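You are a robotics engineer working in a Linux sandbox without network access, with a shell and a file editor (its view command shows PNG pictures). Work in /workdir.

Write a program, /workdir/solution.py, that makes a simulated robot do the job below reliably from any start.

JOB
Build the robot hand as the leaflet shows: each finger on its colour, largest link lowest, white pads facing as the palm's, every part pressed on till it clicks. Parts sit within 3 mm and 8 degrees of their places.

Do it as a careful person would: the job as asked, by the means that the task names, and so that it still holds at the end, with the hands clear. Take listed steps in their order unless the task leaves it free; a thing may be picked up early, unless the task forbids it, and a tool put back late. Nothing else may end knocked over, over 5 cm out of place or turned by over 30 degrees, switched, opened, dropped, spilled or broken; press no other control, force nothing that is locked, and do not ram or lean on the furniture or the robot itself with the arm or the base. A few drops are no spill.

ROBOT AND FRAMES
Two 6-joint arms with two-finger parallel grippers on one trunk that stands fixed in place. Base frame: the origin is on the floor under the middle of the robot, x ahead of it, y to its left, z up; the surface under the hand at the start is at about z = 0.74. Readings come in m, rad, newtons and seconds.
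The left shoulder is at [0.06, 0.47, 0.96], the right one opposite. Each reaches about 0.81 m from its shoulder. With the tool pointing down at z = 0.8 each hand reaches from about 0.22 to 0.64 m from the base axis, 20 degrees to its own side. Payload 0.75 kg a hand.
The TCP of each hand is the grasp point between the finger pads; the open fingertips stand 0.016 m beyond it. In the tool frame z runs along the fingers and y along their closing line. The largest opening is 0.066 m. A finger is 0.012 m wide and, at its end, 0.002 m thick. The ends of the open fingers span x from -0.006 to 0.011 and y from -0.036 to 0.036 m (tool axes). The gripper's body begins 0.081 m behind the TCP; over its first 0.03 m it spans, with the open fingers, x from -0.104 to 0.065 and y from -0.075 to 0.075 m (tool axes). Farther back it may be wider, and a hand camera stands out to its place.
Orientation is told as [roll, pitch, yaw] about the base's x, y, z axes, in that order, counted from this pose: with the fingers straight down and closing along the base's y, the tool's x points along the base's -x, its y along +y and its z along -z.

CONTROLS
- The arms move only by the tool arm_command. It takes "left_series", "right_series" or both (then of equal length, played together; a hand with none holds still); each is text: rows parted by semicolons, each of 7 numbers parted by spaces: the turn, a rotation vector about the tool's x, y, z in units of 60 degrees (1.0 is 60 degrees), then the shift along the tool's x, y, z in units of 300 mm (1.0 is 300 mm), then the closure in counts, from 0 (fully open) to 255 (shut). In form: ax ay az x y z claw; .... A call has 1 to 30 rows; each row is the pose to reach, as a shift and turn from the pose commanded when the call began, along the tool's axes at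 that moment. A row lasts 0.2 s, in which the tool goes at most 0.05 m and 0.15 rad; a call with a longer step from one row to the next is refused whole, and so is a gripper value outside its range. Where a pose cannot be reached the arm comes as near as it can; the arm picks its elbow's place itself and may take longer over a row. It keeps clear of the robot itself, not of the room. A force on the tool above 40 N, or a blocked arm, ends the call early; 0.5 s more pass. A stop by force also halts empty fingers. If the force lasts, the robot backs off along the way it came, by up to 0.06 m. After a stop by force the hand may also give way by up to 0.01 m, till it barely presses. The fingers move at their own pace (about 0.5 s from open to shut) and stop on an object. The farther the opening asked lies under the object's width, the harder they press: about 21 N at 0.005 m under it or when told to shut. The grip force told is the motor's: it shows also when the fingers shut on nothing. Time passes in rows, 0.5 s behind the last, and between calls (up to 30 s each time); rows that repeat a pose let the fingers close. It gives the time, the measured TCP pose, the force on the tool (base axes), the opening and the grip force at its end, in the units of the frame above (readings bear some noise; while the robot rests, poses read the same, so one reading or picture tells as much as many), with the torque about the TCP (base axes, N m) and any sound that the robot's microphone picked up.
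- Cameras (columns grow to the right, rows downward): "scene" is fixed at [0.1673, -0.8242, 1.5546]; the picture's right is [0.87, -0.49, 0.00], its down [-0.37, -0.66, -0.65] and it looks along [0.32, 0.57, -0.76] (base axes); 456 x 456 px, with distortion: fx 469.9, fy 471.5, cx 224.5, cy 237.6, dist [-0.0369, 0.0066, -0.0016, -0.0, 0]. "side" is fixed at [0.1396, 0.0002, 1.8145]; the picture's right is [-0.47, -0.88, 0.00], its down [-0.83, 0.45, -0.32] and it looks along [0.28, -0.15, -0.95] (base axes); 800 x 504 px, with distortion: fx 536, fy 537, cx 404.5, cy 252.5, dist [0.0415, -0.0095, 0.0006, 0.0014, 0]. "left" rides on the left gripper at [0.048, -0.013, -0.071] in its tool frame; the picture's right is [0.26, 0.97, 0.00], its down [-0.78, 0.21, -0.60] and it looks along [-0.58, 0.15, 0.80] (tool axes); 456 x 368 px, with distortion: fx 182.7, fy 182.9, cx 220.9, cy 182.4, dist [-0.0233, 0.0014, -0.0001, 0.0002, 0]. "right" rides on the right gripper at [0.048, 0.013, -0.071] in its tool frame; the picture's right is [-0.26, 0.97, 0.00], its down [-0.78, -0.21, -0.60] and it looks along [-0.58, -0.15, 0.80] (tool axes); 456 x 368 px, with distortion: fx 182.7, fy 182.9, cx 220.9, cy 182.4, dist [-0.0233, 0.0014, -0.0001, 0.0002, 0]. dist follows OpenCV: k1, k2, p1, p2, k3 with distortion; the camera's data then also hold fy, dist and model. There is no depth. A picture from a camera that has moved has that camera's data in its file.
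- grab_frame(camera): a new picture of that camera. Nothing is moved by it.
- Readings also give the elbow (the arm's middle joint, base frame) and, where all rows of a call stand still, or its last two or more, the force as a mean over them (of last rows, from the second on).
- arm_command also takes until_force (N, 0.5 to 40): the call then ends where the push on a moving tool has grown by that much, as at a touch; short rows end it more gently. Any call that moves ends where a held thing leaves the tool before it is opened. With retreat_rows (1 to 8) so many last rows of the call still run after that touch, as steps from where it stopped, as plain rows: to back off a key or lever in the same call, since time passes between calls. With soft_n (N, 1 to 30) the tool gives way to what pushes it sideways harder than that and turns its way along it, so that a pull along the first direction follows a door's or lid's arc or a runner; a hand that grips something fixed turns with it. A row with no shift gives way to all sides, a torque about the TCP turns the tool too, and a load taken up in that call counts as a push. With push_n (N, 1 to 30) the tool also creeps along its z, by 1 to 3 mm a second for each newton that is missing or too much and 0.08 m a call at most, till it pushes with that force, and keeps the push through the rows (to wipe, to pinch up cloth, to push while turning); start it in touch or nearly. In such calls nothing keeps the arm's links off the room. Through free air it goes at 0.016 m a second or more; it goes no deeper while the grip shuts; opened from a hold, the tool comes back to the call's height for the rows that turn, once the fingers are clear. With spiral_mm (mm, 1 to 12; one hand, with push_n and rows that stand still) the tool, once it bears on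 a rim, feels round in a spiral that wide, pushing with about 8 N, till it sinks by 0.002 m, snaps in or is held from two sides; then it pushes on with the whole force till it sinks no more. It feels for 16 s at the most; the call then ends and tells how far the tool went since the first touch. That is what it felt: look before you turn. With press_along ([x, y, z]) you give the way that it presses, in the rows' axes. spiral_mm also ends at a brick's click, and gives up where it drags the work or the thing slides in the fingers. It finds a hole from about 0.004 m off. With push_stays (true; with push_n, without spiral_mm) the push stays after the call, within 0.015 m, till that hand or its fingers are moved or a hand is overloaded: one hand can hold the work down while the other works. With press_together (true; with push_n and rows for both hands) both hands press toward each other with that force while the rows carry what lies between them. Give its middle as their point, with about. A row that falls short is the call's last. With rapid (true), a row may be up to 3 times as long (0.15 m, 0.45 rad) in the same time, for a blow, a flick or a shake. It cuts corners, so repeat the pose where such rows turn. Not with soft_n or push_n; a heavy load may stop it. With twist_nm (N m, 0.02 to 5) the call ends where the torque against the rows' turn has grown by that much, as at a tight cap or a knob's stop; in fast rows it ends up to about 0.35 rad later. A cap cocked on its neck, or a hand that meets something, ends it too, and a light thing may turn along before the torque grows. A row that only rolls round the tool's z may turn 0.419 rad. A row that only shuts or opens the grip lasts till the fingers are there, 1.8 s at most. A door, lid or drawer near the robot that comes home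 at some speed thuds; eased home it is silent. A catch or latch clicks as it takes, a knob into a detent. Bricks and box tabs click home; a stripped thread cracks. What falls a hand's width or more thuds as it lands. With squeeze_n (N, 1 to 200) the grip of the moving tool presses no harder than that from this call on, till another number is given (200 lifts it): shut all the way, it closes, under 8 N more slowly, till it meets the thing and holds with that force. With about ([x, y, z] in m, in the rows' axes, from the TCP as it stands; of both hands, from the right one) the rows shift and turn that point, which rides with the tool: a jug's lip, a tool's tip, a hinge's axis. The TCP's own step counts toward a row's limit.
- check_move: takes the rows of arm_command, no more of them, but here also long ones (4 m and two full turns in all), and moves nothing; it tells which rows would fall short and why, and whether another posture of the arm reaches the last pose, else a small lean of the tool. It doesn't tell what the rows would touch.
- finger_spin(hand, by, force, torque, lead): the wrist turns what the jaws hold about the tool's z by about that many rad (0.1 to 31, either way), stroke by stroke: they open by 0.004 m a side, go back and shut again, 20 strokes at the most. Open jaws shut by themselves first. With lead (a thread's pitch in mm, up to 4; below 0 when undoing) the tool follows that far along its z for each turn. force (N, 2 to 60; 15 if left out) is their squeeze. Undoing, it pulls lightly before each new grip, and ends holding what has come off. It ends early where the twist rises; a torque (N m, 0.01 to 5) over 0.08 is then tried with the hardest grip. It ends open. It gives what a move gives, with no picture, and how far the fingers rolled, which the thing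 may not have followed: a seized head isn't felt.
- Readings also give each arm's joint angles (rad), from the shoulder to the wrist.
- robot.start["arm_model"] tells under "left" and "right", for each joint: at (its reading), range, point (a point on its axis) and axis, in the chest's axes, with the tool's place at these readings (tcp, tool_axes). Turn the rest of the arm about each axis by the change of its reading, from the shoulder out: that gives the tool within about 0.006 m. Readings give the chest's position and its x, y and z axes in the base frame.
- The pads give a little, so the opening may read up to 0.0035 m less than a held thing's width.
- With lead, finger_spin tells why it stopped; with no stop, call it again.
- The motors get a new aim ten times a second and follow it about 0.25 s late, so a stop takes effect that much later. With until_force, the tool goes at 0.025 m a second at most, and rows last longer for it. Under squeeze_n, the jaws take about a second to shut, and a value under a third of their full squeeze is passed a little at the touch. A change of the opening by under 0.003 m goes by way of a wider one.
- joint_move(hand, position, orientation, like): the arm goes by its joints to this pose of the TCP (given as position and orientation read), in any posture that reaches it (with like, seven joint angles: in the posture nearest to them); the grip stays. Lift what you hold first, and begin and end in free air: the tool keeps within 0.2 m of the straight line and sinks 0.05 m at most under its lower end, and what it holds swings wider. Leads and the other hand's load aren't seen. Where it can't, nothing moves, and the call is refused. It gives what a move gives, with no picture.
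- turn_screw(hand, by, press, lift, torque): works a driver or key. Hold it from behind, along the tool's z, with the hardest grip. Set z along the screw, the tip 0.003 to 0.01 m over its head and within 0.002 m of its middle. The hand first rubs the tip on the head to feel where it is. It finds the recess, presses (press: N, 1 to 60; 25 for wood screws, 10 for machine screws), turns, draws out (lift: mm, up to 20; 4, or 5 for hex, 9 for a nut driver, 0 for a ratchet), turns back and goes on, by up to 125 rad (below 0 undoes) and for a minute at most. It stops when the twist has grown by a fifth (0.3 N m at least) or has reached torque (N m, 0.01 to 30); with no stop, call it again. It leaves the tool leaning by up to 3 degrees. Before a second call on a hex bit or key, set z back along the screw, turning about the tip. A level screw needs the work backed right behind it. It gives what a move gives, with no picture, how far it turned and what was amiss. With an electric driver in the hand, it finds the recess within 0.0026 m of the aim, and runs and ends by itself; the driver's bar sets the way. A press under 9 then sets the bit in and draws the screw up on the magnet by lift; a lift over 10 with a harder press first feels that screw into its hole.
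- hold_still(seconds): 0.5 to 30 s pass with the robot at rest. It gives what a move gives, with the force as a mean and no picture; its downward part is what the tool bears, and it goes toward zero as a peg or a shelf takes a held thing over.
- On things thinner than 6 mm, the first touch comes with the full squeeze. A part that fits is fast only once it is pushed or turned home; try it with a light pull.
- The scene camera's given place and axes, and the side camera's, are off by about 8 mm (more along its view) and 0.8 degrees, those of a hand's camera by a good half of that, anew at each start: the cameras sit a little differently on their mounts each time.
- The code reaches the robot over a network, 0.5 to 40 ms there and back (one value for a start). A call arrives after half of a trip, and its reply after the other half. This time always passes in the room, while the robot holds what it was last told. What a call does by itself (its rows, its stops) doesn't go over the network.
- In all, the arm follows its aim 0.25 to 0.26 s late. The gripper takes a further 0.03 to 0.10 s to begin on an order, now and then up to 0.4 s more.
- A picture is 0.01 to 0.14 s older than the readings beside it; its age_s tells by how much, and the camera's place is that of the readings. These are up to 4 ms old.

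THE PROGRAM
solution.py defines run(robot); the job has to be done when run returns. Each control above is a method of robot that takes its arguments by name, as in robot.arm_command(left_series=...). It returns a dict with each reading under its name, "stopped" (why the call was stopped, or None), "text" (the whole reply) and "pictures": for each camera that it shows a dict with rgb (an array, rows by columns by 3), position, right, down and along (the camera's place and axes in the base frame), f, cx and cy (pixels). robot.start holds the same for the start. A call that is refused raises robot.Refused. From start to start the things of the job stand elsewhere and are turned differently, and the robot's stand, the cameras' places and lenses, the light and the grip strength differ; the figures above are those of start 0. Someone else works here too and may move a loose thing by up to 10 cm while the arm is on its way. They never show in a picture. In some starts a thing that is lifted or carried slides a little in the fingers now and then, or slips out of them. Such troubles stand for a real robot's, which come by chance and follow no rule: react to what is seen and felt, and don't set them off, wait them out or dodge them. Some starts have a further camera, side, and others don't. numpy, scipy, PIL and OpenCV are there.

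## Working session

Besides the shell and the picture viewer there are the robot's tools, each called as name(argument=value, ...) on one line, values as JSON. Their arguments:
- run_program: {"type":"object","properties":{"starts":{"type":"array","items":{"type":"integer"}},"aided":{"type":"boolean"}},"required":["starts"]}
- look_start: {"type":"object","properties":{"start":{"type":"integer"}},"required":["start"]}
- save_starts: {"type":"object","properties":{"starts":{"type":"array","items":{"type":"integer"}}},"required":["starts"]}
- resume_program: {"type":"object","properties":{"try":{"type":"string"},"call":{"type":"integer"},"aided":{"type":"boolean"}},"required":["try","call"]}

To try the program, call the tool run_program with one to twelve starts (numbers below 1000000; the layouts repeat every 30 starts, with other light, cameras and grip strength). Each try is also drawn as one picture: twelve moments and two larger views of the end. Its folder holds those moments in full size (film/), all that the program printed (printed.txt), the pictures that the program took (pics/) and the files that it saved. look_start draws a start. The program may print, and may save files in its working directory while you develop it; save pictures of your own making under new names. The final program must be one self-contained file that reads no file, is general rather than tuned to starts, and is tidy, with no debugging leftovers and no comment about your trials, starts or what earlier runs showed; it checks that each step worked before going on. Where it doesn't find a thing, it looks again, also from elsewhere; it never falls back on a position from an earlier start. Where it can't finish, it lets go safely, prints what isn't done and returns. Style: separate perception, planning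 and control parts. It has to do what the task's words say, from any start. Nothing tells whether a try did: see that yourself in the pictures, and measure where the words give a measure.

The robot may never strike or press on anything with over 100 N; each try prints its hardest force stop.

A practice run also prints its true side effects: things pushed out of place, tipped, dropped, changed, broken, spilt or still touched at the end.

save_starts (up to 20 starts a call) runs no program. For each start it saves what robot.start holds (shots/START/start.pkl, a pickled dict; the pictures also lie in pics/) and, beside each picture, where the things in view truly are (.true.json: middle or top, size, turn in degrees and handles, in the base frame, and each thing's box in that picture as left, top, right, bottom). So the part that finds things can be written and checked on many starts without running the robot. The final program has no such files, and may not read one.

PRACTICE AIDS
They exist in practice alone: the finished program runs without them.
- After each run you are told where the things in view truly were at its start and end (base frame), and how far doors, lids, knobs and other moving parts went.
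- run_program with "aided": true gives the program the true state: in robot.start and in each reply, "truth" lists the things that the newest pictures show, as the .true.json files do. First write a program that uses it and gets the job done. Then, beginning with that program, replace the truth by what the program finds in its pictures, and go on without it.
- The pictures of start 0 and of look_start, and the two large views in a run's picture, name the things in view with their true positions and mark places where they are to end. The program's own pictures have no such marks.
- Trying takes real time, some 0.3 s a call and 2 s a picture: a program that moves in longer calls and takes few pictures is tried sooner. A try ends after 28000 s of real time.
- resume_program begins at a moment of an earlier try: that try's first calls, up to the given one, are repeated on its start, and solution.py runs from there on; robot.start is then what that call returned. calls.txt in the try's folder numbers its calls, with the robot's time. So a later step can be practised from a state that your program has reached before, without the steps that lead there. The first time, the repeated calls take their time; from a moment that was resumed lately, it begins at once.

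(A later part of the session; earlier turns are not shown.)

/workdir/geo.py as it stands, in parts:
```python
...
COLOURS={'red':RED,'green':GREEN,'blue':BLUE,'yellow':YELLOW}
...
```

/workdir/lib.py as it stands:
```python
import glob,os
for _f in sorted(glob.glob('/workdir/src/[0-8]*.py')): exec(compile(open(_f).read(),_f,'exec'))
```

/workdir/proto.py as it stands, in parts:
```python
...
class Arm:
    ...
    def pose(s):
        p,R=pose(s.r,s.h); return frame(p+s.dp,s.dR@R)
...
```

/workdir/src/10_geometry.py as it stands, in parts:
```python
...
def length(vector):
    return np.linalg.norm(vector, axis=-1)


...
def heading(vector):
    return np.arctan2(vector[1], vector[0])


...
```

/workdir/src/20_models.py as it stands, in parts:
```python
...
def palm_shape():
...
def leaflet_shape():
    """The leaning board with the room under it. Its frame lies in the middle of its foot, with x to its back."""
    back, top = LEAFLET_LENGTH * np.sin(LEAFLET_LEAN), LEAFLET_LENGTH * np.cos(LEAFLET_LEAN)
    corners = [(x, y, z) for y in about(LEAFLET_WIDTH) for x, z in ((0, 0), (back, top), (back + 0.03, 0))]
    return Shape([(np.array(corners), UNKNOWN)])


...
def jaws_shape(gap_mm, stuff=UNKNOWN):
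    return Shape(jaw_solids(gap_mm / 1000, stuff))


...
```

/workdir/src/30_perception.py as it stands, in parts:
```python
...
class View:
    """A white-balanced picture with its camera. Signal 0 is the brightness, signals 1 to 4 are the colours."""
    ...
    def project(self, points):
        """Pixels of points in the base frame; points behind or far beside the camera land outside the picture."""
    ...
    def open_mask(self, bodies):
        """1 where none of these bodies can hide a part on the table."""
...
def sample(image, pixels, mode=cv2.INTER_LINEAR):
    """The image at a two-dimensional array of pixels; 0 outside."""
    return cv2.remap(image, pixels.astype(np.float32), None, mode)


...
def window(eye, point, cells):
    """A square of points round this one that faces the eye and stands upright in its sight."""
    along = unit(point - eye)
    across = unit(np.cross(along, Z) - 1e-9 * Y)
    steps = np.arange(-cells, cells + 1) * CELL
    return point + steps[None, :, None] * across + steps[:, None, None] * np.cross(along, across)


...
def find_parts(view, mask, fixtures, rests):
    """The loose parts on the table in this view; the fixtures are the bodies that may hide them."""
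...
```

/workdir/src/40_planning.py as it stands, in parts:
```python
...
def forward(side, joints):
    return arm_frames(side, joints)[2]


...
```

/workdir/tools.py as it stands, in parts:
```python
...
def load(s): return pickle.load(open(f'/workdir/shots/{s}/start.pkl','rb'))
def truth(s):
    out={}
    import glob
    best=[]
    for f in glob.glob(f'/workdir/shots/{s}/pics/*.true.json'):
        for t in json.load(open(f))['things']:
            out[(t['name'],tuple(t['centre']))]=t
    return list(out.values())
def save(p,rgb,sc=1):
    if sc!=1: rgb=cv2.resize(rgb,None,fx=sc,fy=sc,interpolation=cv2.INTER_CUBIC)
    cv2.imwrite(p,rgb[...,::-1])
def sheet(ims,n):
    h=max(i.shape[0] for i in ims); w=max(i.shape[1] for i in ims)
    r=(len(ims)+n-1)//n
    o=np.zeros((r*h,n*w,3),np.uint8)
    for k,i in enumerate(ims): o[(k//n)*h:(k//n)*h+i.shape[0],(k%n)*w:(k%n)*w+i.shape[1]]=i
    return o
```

```bash
cd /workdir && cat > t22.py <<'EOF'
from lib import *; from tools import *; import time,sys
np.set_printoptions(linewidth=200,suppress=True,precision=1)
cal=pickle.load(open('cal.pkl','rb')); NAMES={v:k for k,v in COLOURS.items()}
rows=[]; bad=[]; T=[]
for s in (0,3,9,18,6):
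    err,palm,lf,V=cal[s]; tr=truth(s); seen=np.zeros(16,int)
    for h,i,q,eye,pic in V:
        t0=time.time(); Tt=forward(h,q+err[h]); v=View(pic,Tt@eye); fx=[(jaws_shape(66),Tt),(palm_shape(),palm),(leaflet_shape(),lf)]; m=v.open_mask(fx)
        P=find_parts(v,m,fx,[0]); T.append(time.time()-t0)
        for p in P:
            d=[length((p.centre-t['centre'])[:2]) for t in tr]; k=np.argmin(d); t=tr[k]; dist=length(p.centre-v.eye)
            dy=(np.degrees(heading(p.pose[:3,0]))-t['yaw']+180)%360-180 if p.kind is not FINGERTIP else 0
            st='false' if d[k]>.028 else 'kind' if t['name']!=str(p) else 'yaw' if abs(dy)>25 else 'ok'
            rows.append((st,p.kind.name,dist,d[k],dy,p.share,p.weight)); seen[k]+=st=='ok'
            if st!='ok':
                print(s,h,i,st,p,'|',t['name'],'d %.0f dist %.2f dy %.0f share %.2f w %.1f'%(1000*d[k],dist,dy,p.share,p.weight),p.votes,round(getattr(p,'edges',-1),2),1000*(p.centre-palm[:3,3])[:2])
                bad.append(np.clip(cv2.resize(sample(pic['rgb'],v.project(window(v.eye,p.centre,30))),None,fx=2,fy=2)*1.4,0,255).astype(np.uint8))
    print(s,'seen',seen)
print('time',np.mean(T),np.median(T)); save('v/a.png',sheet(bad,14))
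for k in LAYERS:
    r=np.array([x[2:] for x in rows if x[0]=='ok' and x[1]==k.name]); print(k.name,len(r),'pos',1000*np.percentile(r[:,1],[50,90,100]),'yaw',np.percentile(np.abs(r[:,2]),[50,90,100]),'share',100*np.percentile(r[:,3],[0,10,50]))
EOF
python t22.py
```

```text
0 left 1 kind yellow long link | yellow knuckle d 6 dist 0.55 dy 3 share 0.51 w 0.2 [ 0.  -0.1 -0.1 -0.1] -1 [ 40.2 213.2]
0 left 5 kind blue short link | blue long link d 10 dist 0.49 dy 120 share 0.80 w 3.3 [ 0.  -0.3 -0.7 -0.4] -1 [161.1  46.9]
0 left 7 yaw yellow short link | yellow short link d 2 dist 0.40 dy -109 share 0.63 w 4.4 [ 0.  -0.5 -1.  -0.4] -1 [-159.9   82.1]
0 left 8 yaw yellow short link | yellow short link d 8 dist 0.28 dy -90 share 0.84 w 12.1 [ 0.  -0.2 -0.3 -0. ] 0.8 [-161.    74.6]
0 left 9 false fingertip | green knuckle d 411 dist 0.23 dy 0 share 0.77 w 11.6 [0. 0. 0. 0.] 0.29 [-231.6  628.1]
0 left 15 kind red short link | red knuckle d 1 dist 0.53 dy -98 share 0.92 w 3.6 [ 0.  -0.7 -1.1 -0.7] -1 [-101.8   53.4]
0 left 15 yaw yellow short link | yellow short link d 1 dist 0.51 dy -102 share 0.69 w 2.9 [ 0.  -0.4 -0.6 -0.4] -1 [-158.8   81.3]
0 right 0 kind yellow short link | yellow long link d 1 dist 0.46 dy 107 share 0.89 w 4.6 [ 0.  -1.  -1.  -0.5] -1 [  85. -357.]
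0 right 0 yaw red short link | red short link d 3 dist 0.38 dy -79 share 0.58 w 1.0 [ 0.  -0.1 -0.1 -0.1] -1 [ -98.4 -316.4]
0 right 1 kind yellow short link | yellow long link d 7 dist 0.47 dy 55 share 0.94 w 4.7 [ 0.  -0.9 -1.1 -0.7] -1 [  82.8 -364. ]
0 right 1 kind red short link | red long link d 4 dist 0.41 dy -92 share 0.89 w 5.9 [ 0.  -0.7 -0.7 -0.6] -1 [ -12.6 -207.2]
0 right 4 yaw yellow short link | yellow short link d 6 dist 0.26 dy -94 share 0.65 w 10.3 [ 0.  -0.1 -0.7 -0.3] 0.69 [-162.7   84.3]
0 right 5 kind red short link | red knuckle d 3 dist 0.52 dy 89 share 0.66 w 0.3 [ 0.  -0.1 -0.1 -0.1] -1 [-102.    54.8]
0 right 6 yaw red knuckle | red knuckle d 3 dist 0.28 dy 179 share 0.59 w 8.2 [ 0.  -2.8 -0.  -2.4] 0.89 [-104.2   52.8]
0 right 7 yaw yellow short link | yellow short link d 9 dist 0.26 dy -177 share 0.68 w 11.3 [ 0.  -0.1 -0.2 -0.4] 0.67 [-166.6   83.3]
0 right 8 kind red short link | red knuckle d 4 dist 0.54 dy 80 share 0.94 w 3.5 [ 0.  -0.8 -1.1 -0.7] -1 [-102.5   55.9]
0 right 8 kind green short link | green long link d 6 dist 0.42 dy -119 share 0.62 w 3.9 [ 0.  -0.3 -0.8 -0.4] -1 [-151.9  -82.2]
0 right 8 yaw red short link | red short link d 3 dist 0.27 dy -82 share 0.67 w 10.3 [ 0.  -0.5 -1.3 -0.8] 0.7 [ -98.7 -317.3]
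0 right 8 kind yellow short link | yellow long link d 3 dist 0.35 dy 93 share 0.61 w 0.6 [ 0.  -0.1 -0.1 -0.1] -1 [  81.4 -356.5]
0 right 9 yaw yellow short link | yellow short link d 7 dist 0.42 dy 114 share 0.51 w 3.1 [ 0.  -0.5 -0.7 -0.4] -1 [-164.7   83.7]
0 right 10 kind green short link | green long link d 8 dist 0.43 dy 179 share 0.65 w 3.9 [ 0.  -0.1 -0.  -0.5] -1 [-154.2  -80.9]
0 right 11 kind yellow short link | yellow long link d 9 dist 0.38 dy 42 share 0.83 w 3.9 [ 0.  -0.7 -1.  -0.6] -1 [  84.2 -366.3]
0 right 12 yaw yellow short link | yellow short link d 7 dist 0.34 dy 93 share 0.70 w 6.8 [ 0.  -0.5 -0.8 -0.5] -1 [-164.4   81.6]
0 right 16 kind red short link | red knuckle d 4 dist 0.47 dy 88 share 0.87 w 4.3 [ 0.  -0.8 -1.3 -0.8] -1 [-103.7   48.4]
0 right 16 false fingertip | green long link d 89 dist 0.41 dy 0 share 0.71 w 3.4 [0. 0. 0. 0.] -1 [-228.3  -47.1]
0 seen [ 9  5 10  6  8  3  1  6  7  2  6  5  9  2  0  8]
3 left 1 yaw yellow short link | yellow short link d 15 dist 0.49 dy 46 share 0.74 w 3.4 [ 0.  -0.6 -0.8 -0.5] -1 [ 20.  226.5]
3 left 2 yaw yellow short link | yellow short link d 21 dist 0.47 dy 96 share 0.71 w 3.5 [ 0.  -0.5 -0.8 -0.5] -1 [ 41.5 223.2]
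3 left 2 yaw blue short link | blue short link d 18 dist 0.38 dy -98 share 0.61 w 4.5 [ 0.  -0.1 -0.2 -0. ] -1 [-137.6  160.4]
3 left 3 yaw yellow short link | yellow short link d 5 dist 0.31 dy 86 share 0.73 w 8.5 [ 0.  -0.7 -0.9 -0.5] 0.62 [ 28.4 213.3]
3 left 4 yaw yellow short link | yellow short link d 19 dist 0.32 dy 90 share 0.74 w 7.8 [ 0.  -1.2 -1.8 -1.2] -1 [ 42.2 213.4]
3 left 6 kind red long link | red knuckle d 12 dist 0.51 dy -13 share 0.69 w 2.9 [ 0.  -1.8 -1.2 -1.2] -1 [ -30.  -263.1]
3 left 8 kind yellow short link | yellow long link d 15 dist 0.58 dy -94 share 0.84 w 2.8 [ 0.  -0.3 -0.6 -0.4] -1 [  47.4 -354.6]
3 left 8 yaw blue short link | blue short link d 20 dist 0.33 dy -81 share 0.53 w 5.3 [ 0.  -0.2 -0.7 -0.3] -1 [-134.2  159.3]
3 left 8 false fingertip | fingertip d 40 dist 0.57 dy 0 share 0.79 w 2.7 [0. 0. 0. 0.] -1 [162.5 260.2]
3 left 9 yaw yellow short link | yellow short link d 21 dist 0.37 dy 96 share 0.76 w 6.2 [ 0.  -0.7 -1.2 -0.8] -1 [ 43.6 217.5]
3 left 9 false fingertip | fingertip d 29 dist 0.46 dy 0 share 0.80 w 4.2 [0. 0. 0. 0.] -1 [153.6 251.7]
3 left 11 kind green short link | green knuckle d 20 dist 0.55 dy -110 share 0.81 w 3.0 [ 0.  -0.6 -0.9 -0.6] -1 [-142.9   28.6]
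3 left 11 yaw yellow short link | yellow short link d 7 dist 0.45 dy 28 share 0.76 w 4.1 [ 0.  -0.7 -1.2 -0.8] -1 [ 23.  218.4]
3 left 12 yaw yellow short link | yellow short link d 7 dist 0.46 dy 26 share 0.77 w 3.9 [ 0.  -0.7 -1.1 -0.8] -1 [ 17.1 214.9]
3 left 13 kind yellow short link | yellow knuckle d 15 dist 0.39 dy 116 share 0.76 w 0.8 [ 0.  -0.1 -0.2 -0.2] -1 [ 43.4 477.3]
3 left 15 yaw yellow short link | yellow short link d 6 dist 0.43 dy 47 share 0.72 w 4.3 [ 0.  -0.8 -1.2 -0.7] -1 [ 20.6 217. ]
3 left 16 yaw yellow short link | yellow short link d 8 dist 0.41 dy 60 share 0.74 w 4.9 [ 0.  -0.9 -1.3 -0.7] -1 [ 32.  212.5]
3 left 16 yaw green short link | green short link d 15 dist 0.31 dy 82 share 0.54 w 6.1 [ 0.  -0.1 -0.8 -0.2] 0.88 [-72.5 362.4]
3 right 0 false green short link | red long link d 509 dist 0.51 dy 126 share 0.98 w 4.2 [ 0.  -0.9 -1.2 -0.9] -1 [ -33.4 -892.3]
3 right 0 false blue short link | red long link d 624 dist 0.57 dy 114 share 0.73 w 0.3 [ 0.  -0.1 -0.1 -0.1] -1 [  -60.7 -1010.2]
3 right 2 kind yellow short link | yellow long link d 7 dist 0.53 dy -96 share 0.89 w 3.5 [ 0.  -0.4 -0.8 -0.8] -1 [  39.6 -356.2]
3 right 2 kind blue short link | blue long link d 9 dist 0.46 dy -102 share 0.84 w 4.3 [ 0.  -0.5 -0.7 -0.3] -1 [  12.9 -150.3]
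3 right 3 kind yellow short link | yellow long link d 15 dist 0.37 dy -50 share 0.79 w 1.6 [ 0.  -0.2 -0.3 -0.2] -1 [  48.  -356.3]
3 right 4 false green short link | red long link d 534 dist 0.53 dy 106 share 0.98 w 3.9 [ 0.  -0.8 -1.3 -0.8] -1 [ -41.5 -918.4]
3 right 5 yaw yellow short link | yellow short link d 16 dist 0.41 dy 129 share 0.50 w 0.7 [ 0.  -0.1 -0.1 -0.1] -1 [ 38.4 218.4]
3 right 6 kind blue short link | blue long link d 12 dist 0.51 dy -28 share 0.70 w 3.0 [ 0.  -0.7 -0.8 -0.6] -1 [  15.8 -149.5]
3 right 6 kind green short link | green long link d 12 dist 0.42 dy 2 share 0.51 w 3.3 [ 0.  -0.2 -0.2 -0.5] -1 [-102.5 -227.8]
3 right 9 kind blue short link | blue long link d 19 dist 0.50 dy -89 share 0.69 w 3.1 [ 0.  -0.3 -0.4 -0.5] -1 [  22.1 -147.5]
3 right 10 yaw blue short link | blue short link d 18 dist 0.46 dy -34 share 0.57 w 3.0 [ 0.  -0.6 -0.8 -0.5] -1 [-136.4  158.5]
3 right 11 kind yellow short link | yellow long link d 13 dist 0.55 dy -93 share 0.73 w 0.6 [ 0.  -0.1 -0.1 -0.1] -1 [  44.7 -365.7]
3 right 11 kind blue short link | blue long link d 3 dist 0.41 dy -127 share 0.64 w 0.9 [ 0.  -0.1 -0.2 -0.1] -1 [   7.5 -154.8]
3 right 11 yaw blue short link | blue short link d 12 dist 0.31 dy -89 share 0.54 w 6.4 [ 0.  -0.  -0.7 -0.2] 0.62 [-141.6  155.6]
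3 right 13 kind yellow short link | yellow long link d 11 dist 0.40 dy -91 share 0.91 w 6.3 [ 0.  -0.7 -1.3 -0.8] -1 [  43.6 -364.6]
3 right 14 kind yellow short link | yellow long link d 7 dist 0.37 dy -92 share 0.93 w 7.0 [ 0.  -1.  -1.4 -0.8] -1 [  40.7 -358.1]
3 right 14 yaw red short link | red short link d 13 dist 0.29 dy 175 share 0.61 w 2.5 [ 0.  -0.  -0.  -0.1] 0.67 [-165.5 -218.7]
3 seen [13  9 11  5  9  3  6  6 13  8  8  7  7  5  1  8]
9 left 1 kind green short link | green knuckle d 16 dist 0.53 dy 124 share 0.58 w 0.3 [ 0.  -0.1 -0.1 -0.1] -1 [-78.8 180.6]
9 left 11 kind yellow short link | yellow knuckle d 10 dist 0.53 dy -91 share 0.98 w 3.9 [ 0.  -0.8 -1.3 -0.8] -1 [166.5 343.4]
9 left 13 kind yellow short link | yellow long link d 11 dist 0.49 dy -106 share 0.90 w 4.0 [ 0.  -0.6 -1.1 -0.6] -1 [  22.9 -287.9]
9 left 13 kind red short link | red long link d 9 dist 0.51 dy 88 share 0.87 w 3.7 [ 0.  -0.6 -0.9 -0.5] -1 [-107.2 -350.8]
9 left 13 yaw yellow short link | yellow short link d 5 dist 0.28 dy -93 share 0.59 w 8.3 [ 0.  -0.6 -1.6 -0.7] 0.59 [-96.3 -46.9]
9 right 1 kind yellow short link | yellow long link d 8 dist 0.45 dy -73 share 0.77 w 4.2 [ 0.  -0.2 -0.7 -0.7] -1 [  18.9 -280.9]
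9 right 1 kind blue short link | blue long link d 8 dist 0.49 dy -102 share 0.52 w 2.4 [ 0.  -0.  -0.3 -0.1] -1 [  84.2 -239.6]
9 right 2 kind yellow short link | yellow long link d 8 dist 0.53 dy -106 share 0.92 w 3.6 [ 0.  -0.4 -0.9 -0.9] -1 [  20.4 -287.3]
9 right 2 yaw red short link | red short link d 4 dist 0.51 dy -40 share 0.66 w 2.8 [ 0.  -0.5 -0.6 -0.5] -1 [  63.9 -182.6]
9 right 2 yaw yellow short link | yellow short link d 6 dist 0.40 dy -82 share 0.69 w 4.7 [ 0.  -0.3 -0.5 -0.3] -1 [-95.8 -54.6]
9 right 3 kind green long link | green knuckle d 4 dist 0.55 dy -3 share 0.59 w 2.1 [ 0.  -1.1 -0.5 -1.2] -1 [-83.  166.1]
9 right 3 yaw yellow short link | yellow short link d 2 dist 0.38 dy 44 share 0.74 w 5.6 [ 0.  -1.  -1.4 -0.8] -1 [-98.1 -51.4]
9 right 4 yaw red short link | red short link d 7 dist 0.37 dy -54 share 0.66 w 5.4 [ 0.  -0.4 -1.1 -1. ] -1 [  65.1 -185.1]
9 right 4 yaw yellow short link | yellow short link d 6 dist 0.24 dy -90 share 0.80 w 14.7 [ 0.  -0.3 -0.9 -0.1] 0.54 [-97.3 -55.5]
9 right 5 kind red short link | red long link d 6 dist 0.34 dy 75 share 0.83 w 4.6 [ 0.  -0.7 -1.  -0.4] -1 [-114.3 -353. ]
9 right 9 kind green short link | green knuckle d 5 dist 0.44 dy -79 share 0.60 w 0.3 [ 0.  -0.1 -0.1 -0.1] -1 [-90.4 162.7]
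9 right 11 kind yellow short link | yellow long link d 8 dist 0.40 dy -78 share 0.92 w 6.4 [ 0.  -0.7 -1.4 -1.1] -1 [  19.9 -286. ]
9 right 13 kind yellow short link | yellow long link d 8 dist 0.36 dy -114 share 0.92 w 7.8 [ 0.  -1.2 -1.9 -0.9] -1 [  17.1 -291.7]
9 seen [12  8  6  6  5  5  1  0  2  1  0  5  3  5  4  7]
18 left 1 yaw blue short link | blue short link d 5 dist 0.55 dy -60 share 0.69 w 2.6 [ 0.  -0.1 -0.5 -0.4] -1 [119.1   7.2]
18 left 2 yaw green short link | green short link d 3 dist 0.52 dy -41 share 0.58 w 2.3 [ 0.  -0.4 -0.5 -0.4] -1 [117.5 202.5]
18 left 4 yaw blue short link | blue short link d 6 dist 0.48 dy -75 share 0.63 w 0.5 [ 0.  -0.  -0.1 -0.1] -1 [118.5   2.2]
18 left 5 yaw blue short link | blue short link d 5 dist 0.43 dy -81 share 0.63 w 3.8 [ 0.  -0.1 -0.6 -0.1] -1 [118.8   5.8]
18 left 9 yaw red short link | red short link d 7 dist 0.44 dy -123 share 0.53 w 3.0 [ 0.  -0.3 -0.7 -0.3] -1 [   3.2 -345.4]
18 left 10 kind yellow short link | yellow long link d 8 dist 0.56 dy 113 share 0.87 w 3.0 [ 0.  -0.5 -0.8 -0.5] -1 [-116.9 -137.5]
18 left 10 yaw blue short link | blue short link d 7 dist 0.51 dy -77 share 0.58 w 2.5 [ 0.  -0.2 -0.4 -0.3] -1 [117.    3.3]
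18 left 11 yaw red long link | red long link d 2 dist 0.31 dy 180 share 0.50 w 1.1 [ 0.  -0.3 -0.  -0.2] 0.93 [-142.2  -13. ]
18 left 13 yaw red short link | red short link d 3 dist 0.36 dy -103 share 0.54 w 4.6 [ 0.  -0.2 -0.8 -0.4] -1 [   3.2 -341. ]
18 right 0 false red short link | blue long link d 560 dist 0.44 dy -102 share 1.00 w 5.8 [ 0.  -1.  -1.5 -0.9] -1 [ -22.7 -951.3]
18 right 0 false blue short link | blue long link d 643 dist 0.48 dy -112 share 0.99 w 4.8 [ 0.  -0.7 -1.2 -0.7] -1 [  -24.5 -1034.4]
18 right 0 false green short link | blue long link d 482 dist 0.40 dy -89 share 0.85 w 5.8 [ 0.  -1.  -1.4 -1. ] -1 [ -26.3 -873.2]
18 right 1 false green short link | blue long link d 499 dist 0.53 dy -120 share 0.96 w 3.7 [ 0.  -0.6 -1.  -0.6] -1 [ -32.1 -890. ]
18 right 2 yaw red short link | red short link d 3 dist 0.43 dy -83 share 0.61 w 3.6 [ 0.  -0.3 -0.4 -0.3] -1 [   2.2 -335.8]
18 right 3 kind red short link | red long link d 10 dist 0.55 dy 108 share 0.85 w 2.6 [ 0.  -0.3 -0.6 -0.3] -1 [-144.6   -2.9]
18 right 3 kind yellow short link | yellow long link d 5 dist 0.45 dy -72 share 0.74 w 1.6 [ 0.  -0.2 -0.3 -0.3] -1 [-111.9 -130. ]
18 right 3 kind green short link | green long link d 7 dist 0.38 dy -175 share 0.59 w 4.6 [ 0.  -0.5 -0.  -0.1] -1 [ -86.7 -232.6]
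18 right 5 yaw red short link | red short link d 2 dist 0.35 dy -95 share 0.58 w 5.4 [ 0.  -0.  -0.4 -0.2] -1 [   4.6 -336. ]
18 right 6 kind red short link | red long link d 8 dist 0.42 dy 122 share 0.84 w 5.3 [ 0.  -0.5 -1.1 -0.8] -1 [-150.7   -7.8]
18 right 7 yaw red short link | red short link d 3 dist 0.34 dy -99 share 0.66 w 6.2 [ 0.  -0.3 -0.9 -0.3] -1 [   2.1 -336.1]
18 right 8 kind red short link | red long link d 6 dist 0.40 dy 98 share 0.90 w 6.0 [ 0.  -0.5 -1.  -0.7] -1 [-144.8   -7.2]
18 right 8 kind yellow short link | yellow long link d 7 dist 0.35 dy -80 share 0.92 w 8.5 [ 0.  -0.8 -1.2 -1.1] -1 [-113.1 -128.1]
18 right 8 yaw red short link | red short link d 2 dist 0.36 dy -100 share 0.71 w 1.1 [ 0.  -0.1 -0.1 -0.1] -1 [   3.1 -336.7]
18 right 11 kind yellow long link | yellow knuckle d 7 dist 0.57 dy -12 share 0.64 w 2.2 [ 0.  -1.  -0.9 -0.7] -1 [-109.7  158.7]
18 right 11 kind red short link | red long link d 6 dist 0.45 dy 120 share 0.86 w 4.7 [ 0.  -0.4 -1.  -0.7] -1 [-147.5   -7.9]
18 right 13 false green short link | blue long link d 497 dist 0.45 dy -113 share 0.96 w 5.2 [ 0.  -0.9 -1.3 -0.9] -1 [ -28.8 -888.2]
18 right 13 false blue short link | blue long link d 616 dist 0.52 dy -124 share 0.77 w 0.9 [ 0.  -0.2 -0.3 -0.2] -1 [  -44.4 -1007.3]
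18 right 13 false yellow short link | blue long link d 617 dist 0.55 dy -115 share 0.54 w 0.2 [ 0. -0. -0. -0.] -1 [   39.4 -1002.9]
18 right 15 false blue short link | blue long link d 581 dist 0.48 dy -119 share 0.72 w 0.8 [ 0.  -0.2 -0.2 -0.2] -1 [  62.5 -963.6]
18 right 16 kind red short link | red long link d 9 dist 0.54 dy 99 share 0.87 w 3.3 [ 0.  -0.3 -0.7 -0.3] -1 [-143.2   -3.8]
18 seen [10  7 12  4  7  5  3 11  8  7  3  8 10 14  1  2]
6 left 2 yaw yellow short link | yellow short link d 8 dist 0.40 dy -91 share 0.75 w 5.2 [ 0.  -0.3 -0.6 -0.5] -1 [-49.1 263. ]
6 left 3 yaw red short link | red short link d 7 dist 0.50 dy -106 share 0.51 w 2.3 [ 0.  -0.1 -0.4 -0.3] -1 [-116.8  -39.7]
6 left 4 yaw yellow short link | yellow short link d 6 dist 0.37 dy -74 share 0.67 w 5.4 [ 0.  -0.2 -0.9 -0.9] -1 [-51.2 262.7]
6 left 6 yaw yellow short link | yellow short link d 4 dist 0.31 dy 93 share 0.64 w 7.1 [ 0.  -0.5 -1.  -0.5] 0.76 [-53.6 265. ]
6 left 7 kind red short link | red long link d 15 dist 0.55 dy -84 share 0.62 w 0.5 [ 0.  -0.1 -0.1 -0.1] -1 [  28.6 -385.4]
6 left 8 kind green short link | green knuckle d 11 dist 0.27 dy 86 share 0.78 w 11.5 [ 0.  -2.  -2.7 -2. ] 0.31 [-106.3  138.3]
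6 left 8 false fingertip | yellow long link d 72 dist 0.28 dy 0 share 0.70 w 3.1 [0. 0. 0. 0.] 0.06 [ -42.5 -146.4]
6 left 10 yaw yellow short link | yellow short link d 5 dist 0.31 dy 96 share 0.53 w 6.2 [ 0.  -0.2 -0.8 -0. ] 0.73 [-53.7 267.8]
6 left 11 yaw yellow short link | yellow short link d 4 dist 0.32 dy 92 share 0.69 w 7.6 [ 0.  -0.4 -1.1 -0.2] 0.67 [-55.4 267.2]
6 left 12 yaw yellow short link | yellow short link d 4 dist 0.28 dy -90 share 0.78 w 11.2 [ 0.  -0.7 -1.7 -1.1] 0.63 [-52.9 263.8]
6 left 13 yaw yellow short link | yellow short link d 5 dist 0.33 dy -74 share 0.69 w 7.1 [ 0.  -0.1 -1.2 -1. ] -1 [-51.7 263.2]
6 left 13 yaw red short link | red short link d 4 dist 0.30 dy -83 share 0.51 w 6.3 [ 0.  -0.  -0.6 -0.2] 0.56 [-112.8  -49. ]
6 right 0 false blue short link | red long link d 588 dist 0.55 dy -14 share 0.93 w 3.4 [ 0.  -0.7 -1.  -0.7] -1 [  61.  -958.6]
6 right 0 false yellow short link | red long link d 627 dist 0.57 dy -20 share 0.93 w 1.9 [ 0.  -0.4 -0.6 -0.3] -1 [  32.6 -998.1]
6 right 0 false green short link | red long link d 519 dist 0.46 dy -22 share 0.99 w 5.0 [ 0.  -0.8 -1.3 -0.8] -1 [ -38.9 -885.9]
6 right 6 kind green long link | green knuckle d 4 dist 0.54 dy 2 share 0.55 w 2.0 [ 0.  -0.9 -1.1 -0.9] -1 [-113.   136.7]
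6 right 6 yaw red short link | red short link d 4 dist 0.40 dy 43 share 0.75 w 5.2 [ 0.  -0.9 -1.3 -0.8] -1 [-112.8  -48.8]
6 right 7 yaw yellow short link | yellow short link d 6 dist 0.46 dy -39 share 0.74 w 3.8 [ 0.  -0.7 -0.9 -0.6] -1 [-50.6 264. ]
6 right 7 yaw red short link | red short link d 4 dist 0.33 dy 176 share 0.79 w 8.1 [ 0.  -0.5 -0.  -0.1] -1 [-112.   -47.9]
6 right 8 kind green long link | green knuckle d 4 dist 0.52 dy -1 share 0.58 w 2.4 [ 0.  -1.1 -1.3 -1. ] -1 [-113.9  138.7]
6 right 8 yaw red short link | red short link d 3 dist 0.37 dy 38 share 0.75 w 6.1 [ 0.  -1.  -1.5 -1.1] -1 [-113.9  -48.5]
6 right 11 false green short link | red long link d 494 dist 0.52 dy -69 share 0.79 w 1.2 [ 0.  -0.3 -0.4 -0.2] -1 [ -54.7 -858.7]
6 right 13 kind yellow short link | yellow long link d 9 dist 0.38 dy -137 share 0.82 w 4.8 [ 0.  -0.9 -1.2 -0.7] -1 [ -99.8 -100. ]
6 right 15 yaw red short link | red short link d 1 dist 0.25 dy 179 share 0.82 w 14.6 [ 0.  -0.9 -0.  -0.7] 0.97 [-115.4  -47.6]
6 right 16 false green short link | red long link d 538 dist 0.52 dy -47 share 0.99 w 4.1 [ 0.  -0.8 -1.2 -0.8] -1 [ -54.6 -903.6]
6 right 16 false red short link | red long link d 602 dist 0.57 dy -46 share 0.75 w 0.3 [ 0.  -0.1 -0.1 -0.1] -1 [ -48.1 -968.5]
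6 right 16 false blue short link | red long link d 557 dist 0.54 dy -35 share 0.64 w 0.3 [ 0.  -0.  -0.1 -0. ] -1 [  37.8 -928. ]
6 seen [14 10  7  8  7  8  5 14  9  7  3  7  9 10  5  8]
time 1.2413963934954475 1.232970952987671
knuckle 171 pos [ 5.3 11.7 22.9] yaw [ 1.9  6.8 12.5] share [50.1 55.1 65.3]
long link 124 pos [ 3.5  8.6 15.1] yaw [ 2.5  7.2 12.4] share [50.2 51.7 60.5]
short link 93 pos [ 4.8 12.4 22.7] yaw [ 2.9 12.5 23.4] share [50.2 53.3 66.6]
fingertip 131 pos [ 6.  13.1 26.2] yaw [0. 0. 0.] share [68.  69.8 77.8]
```

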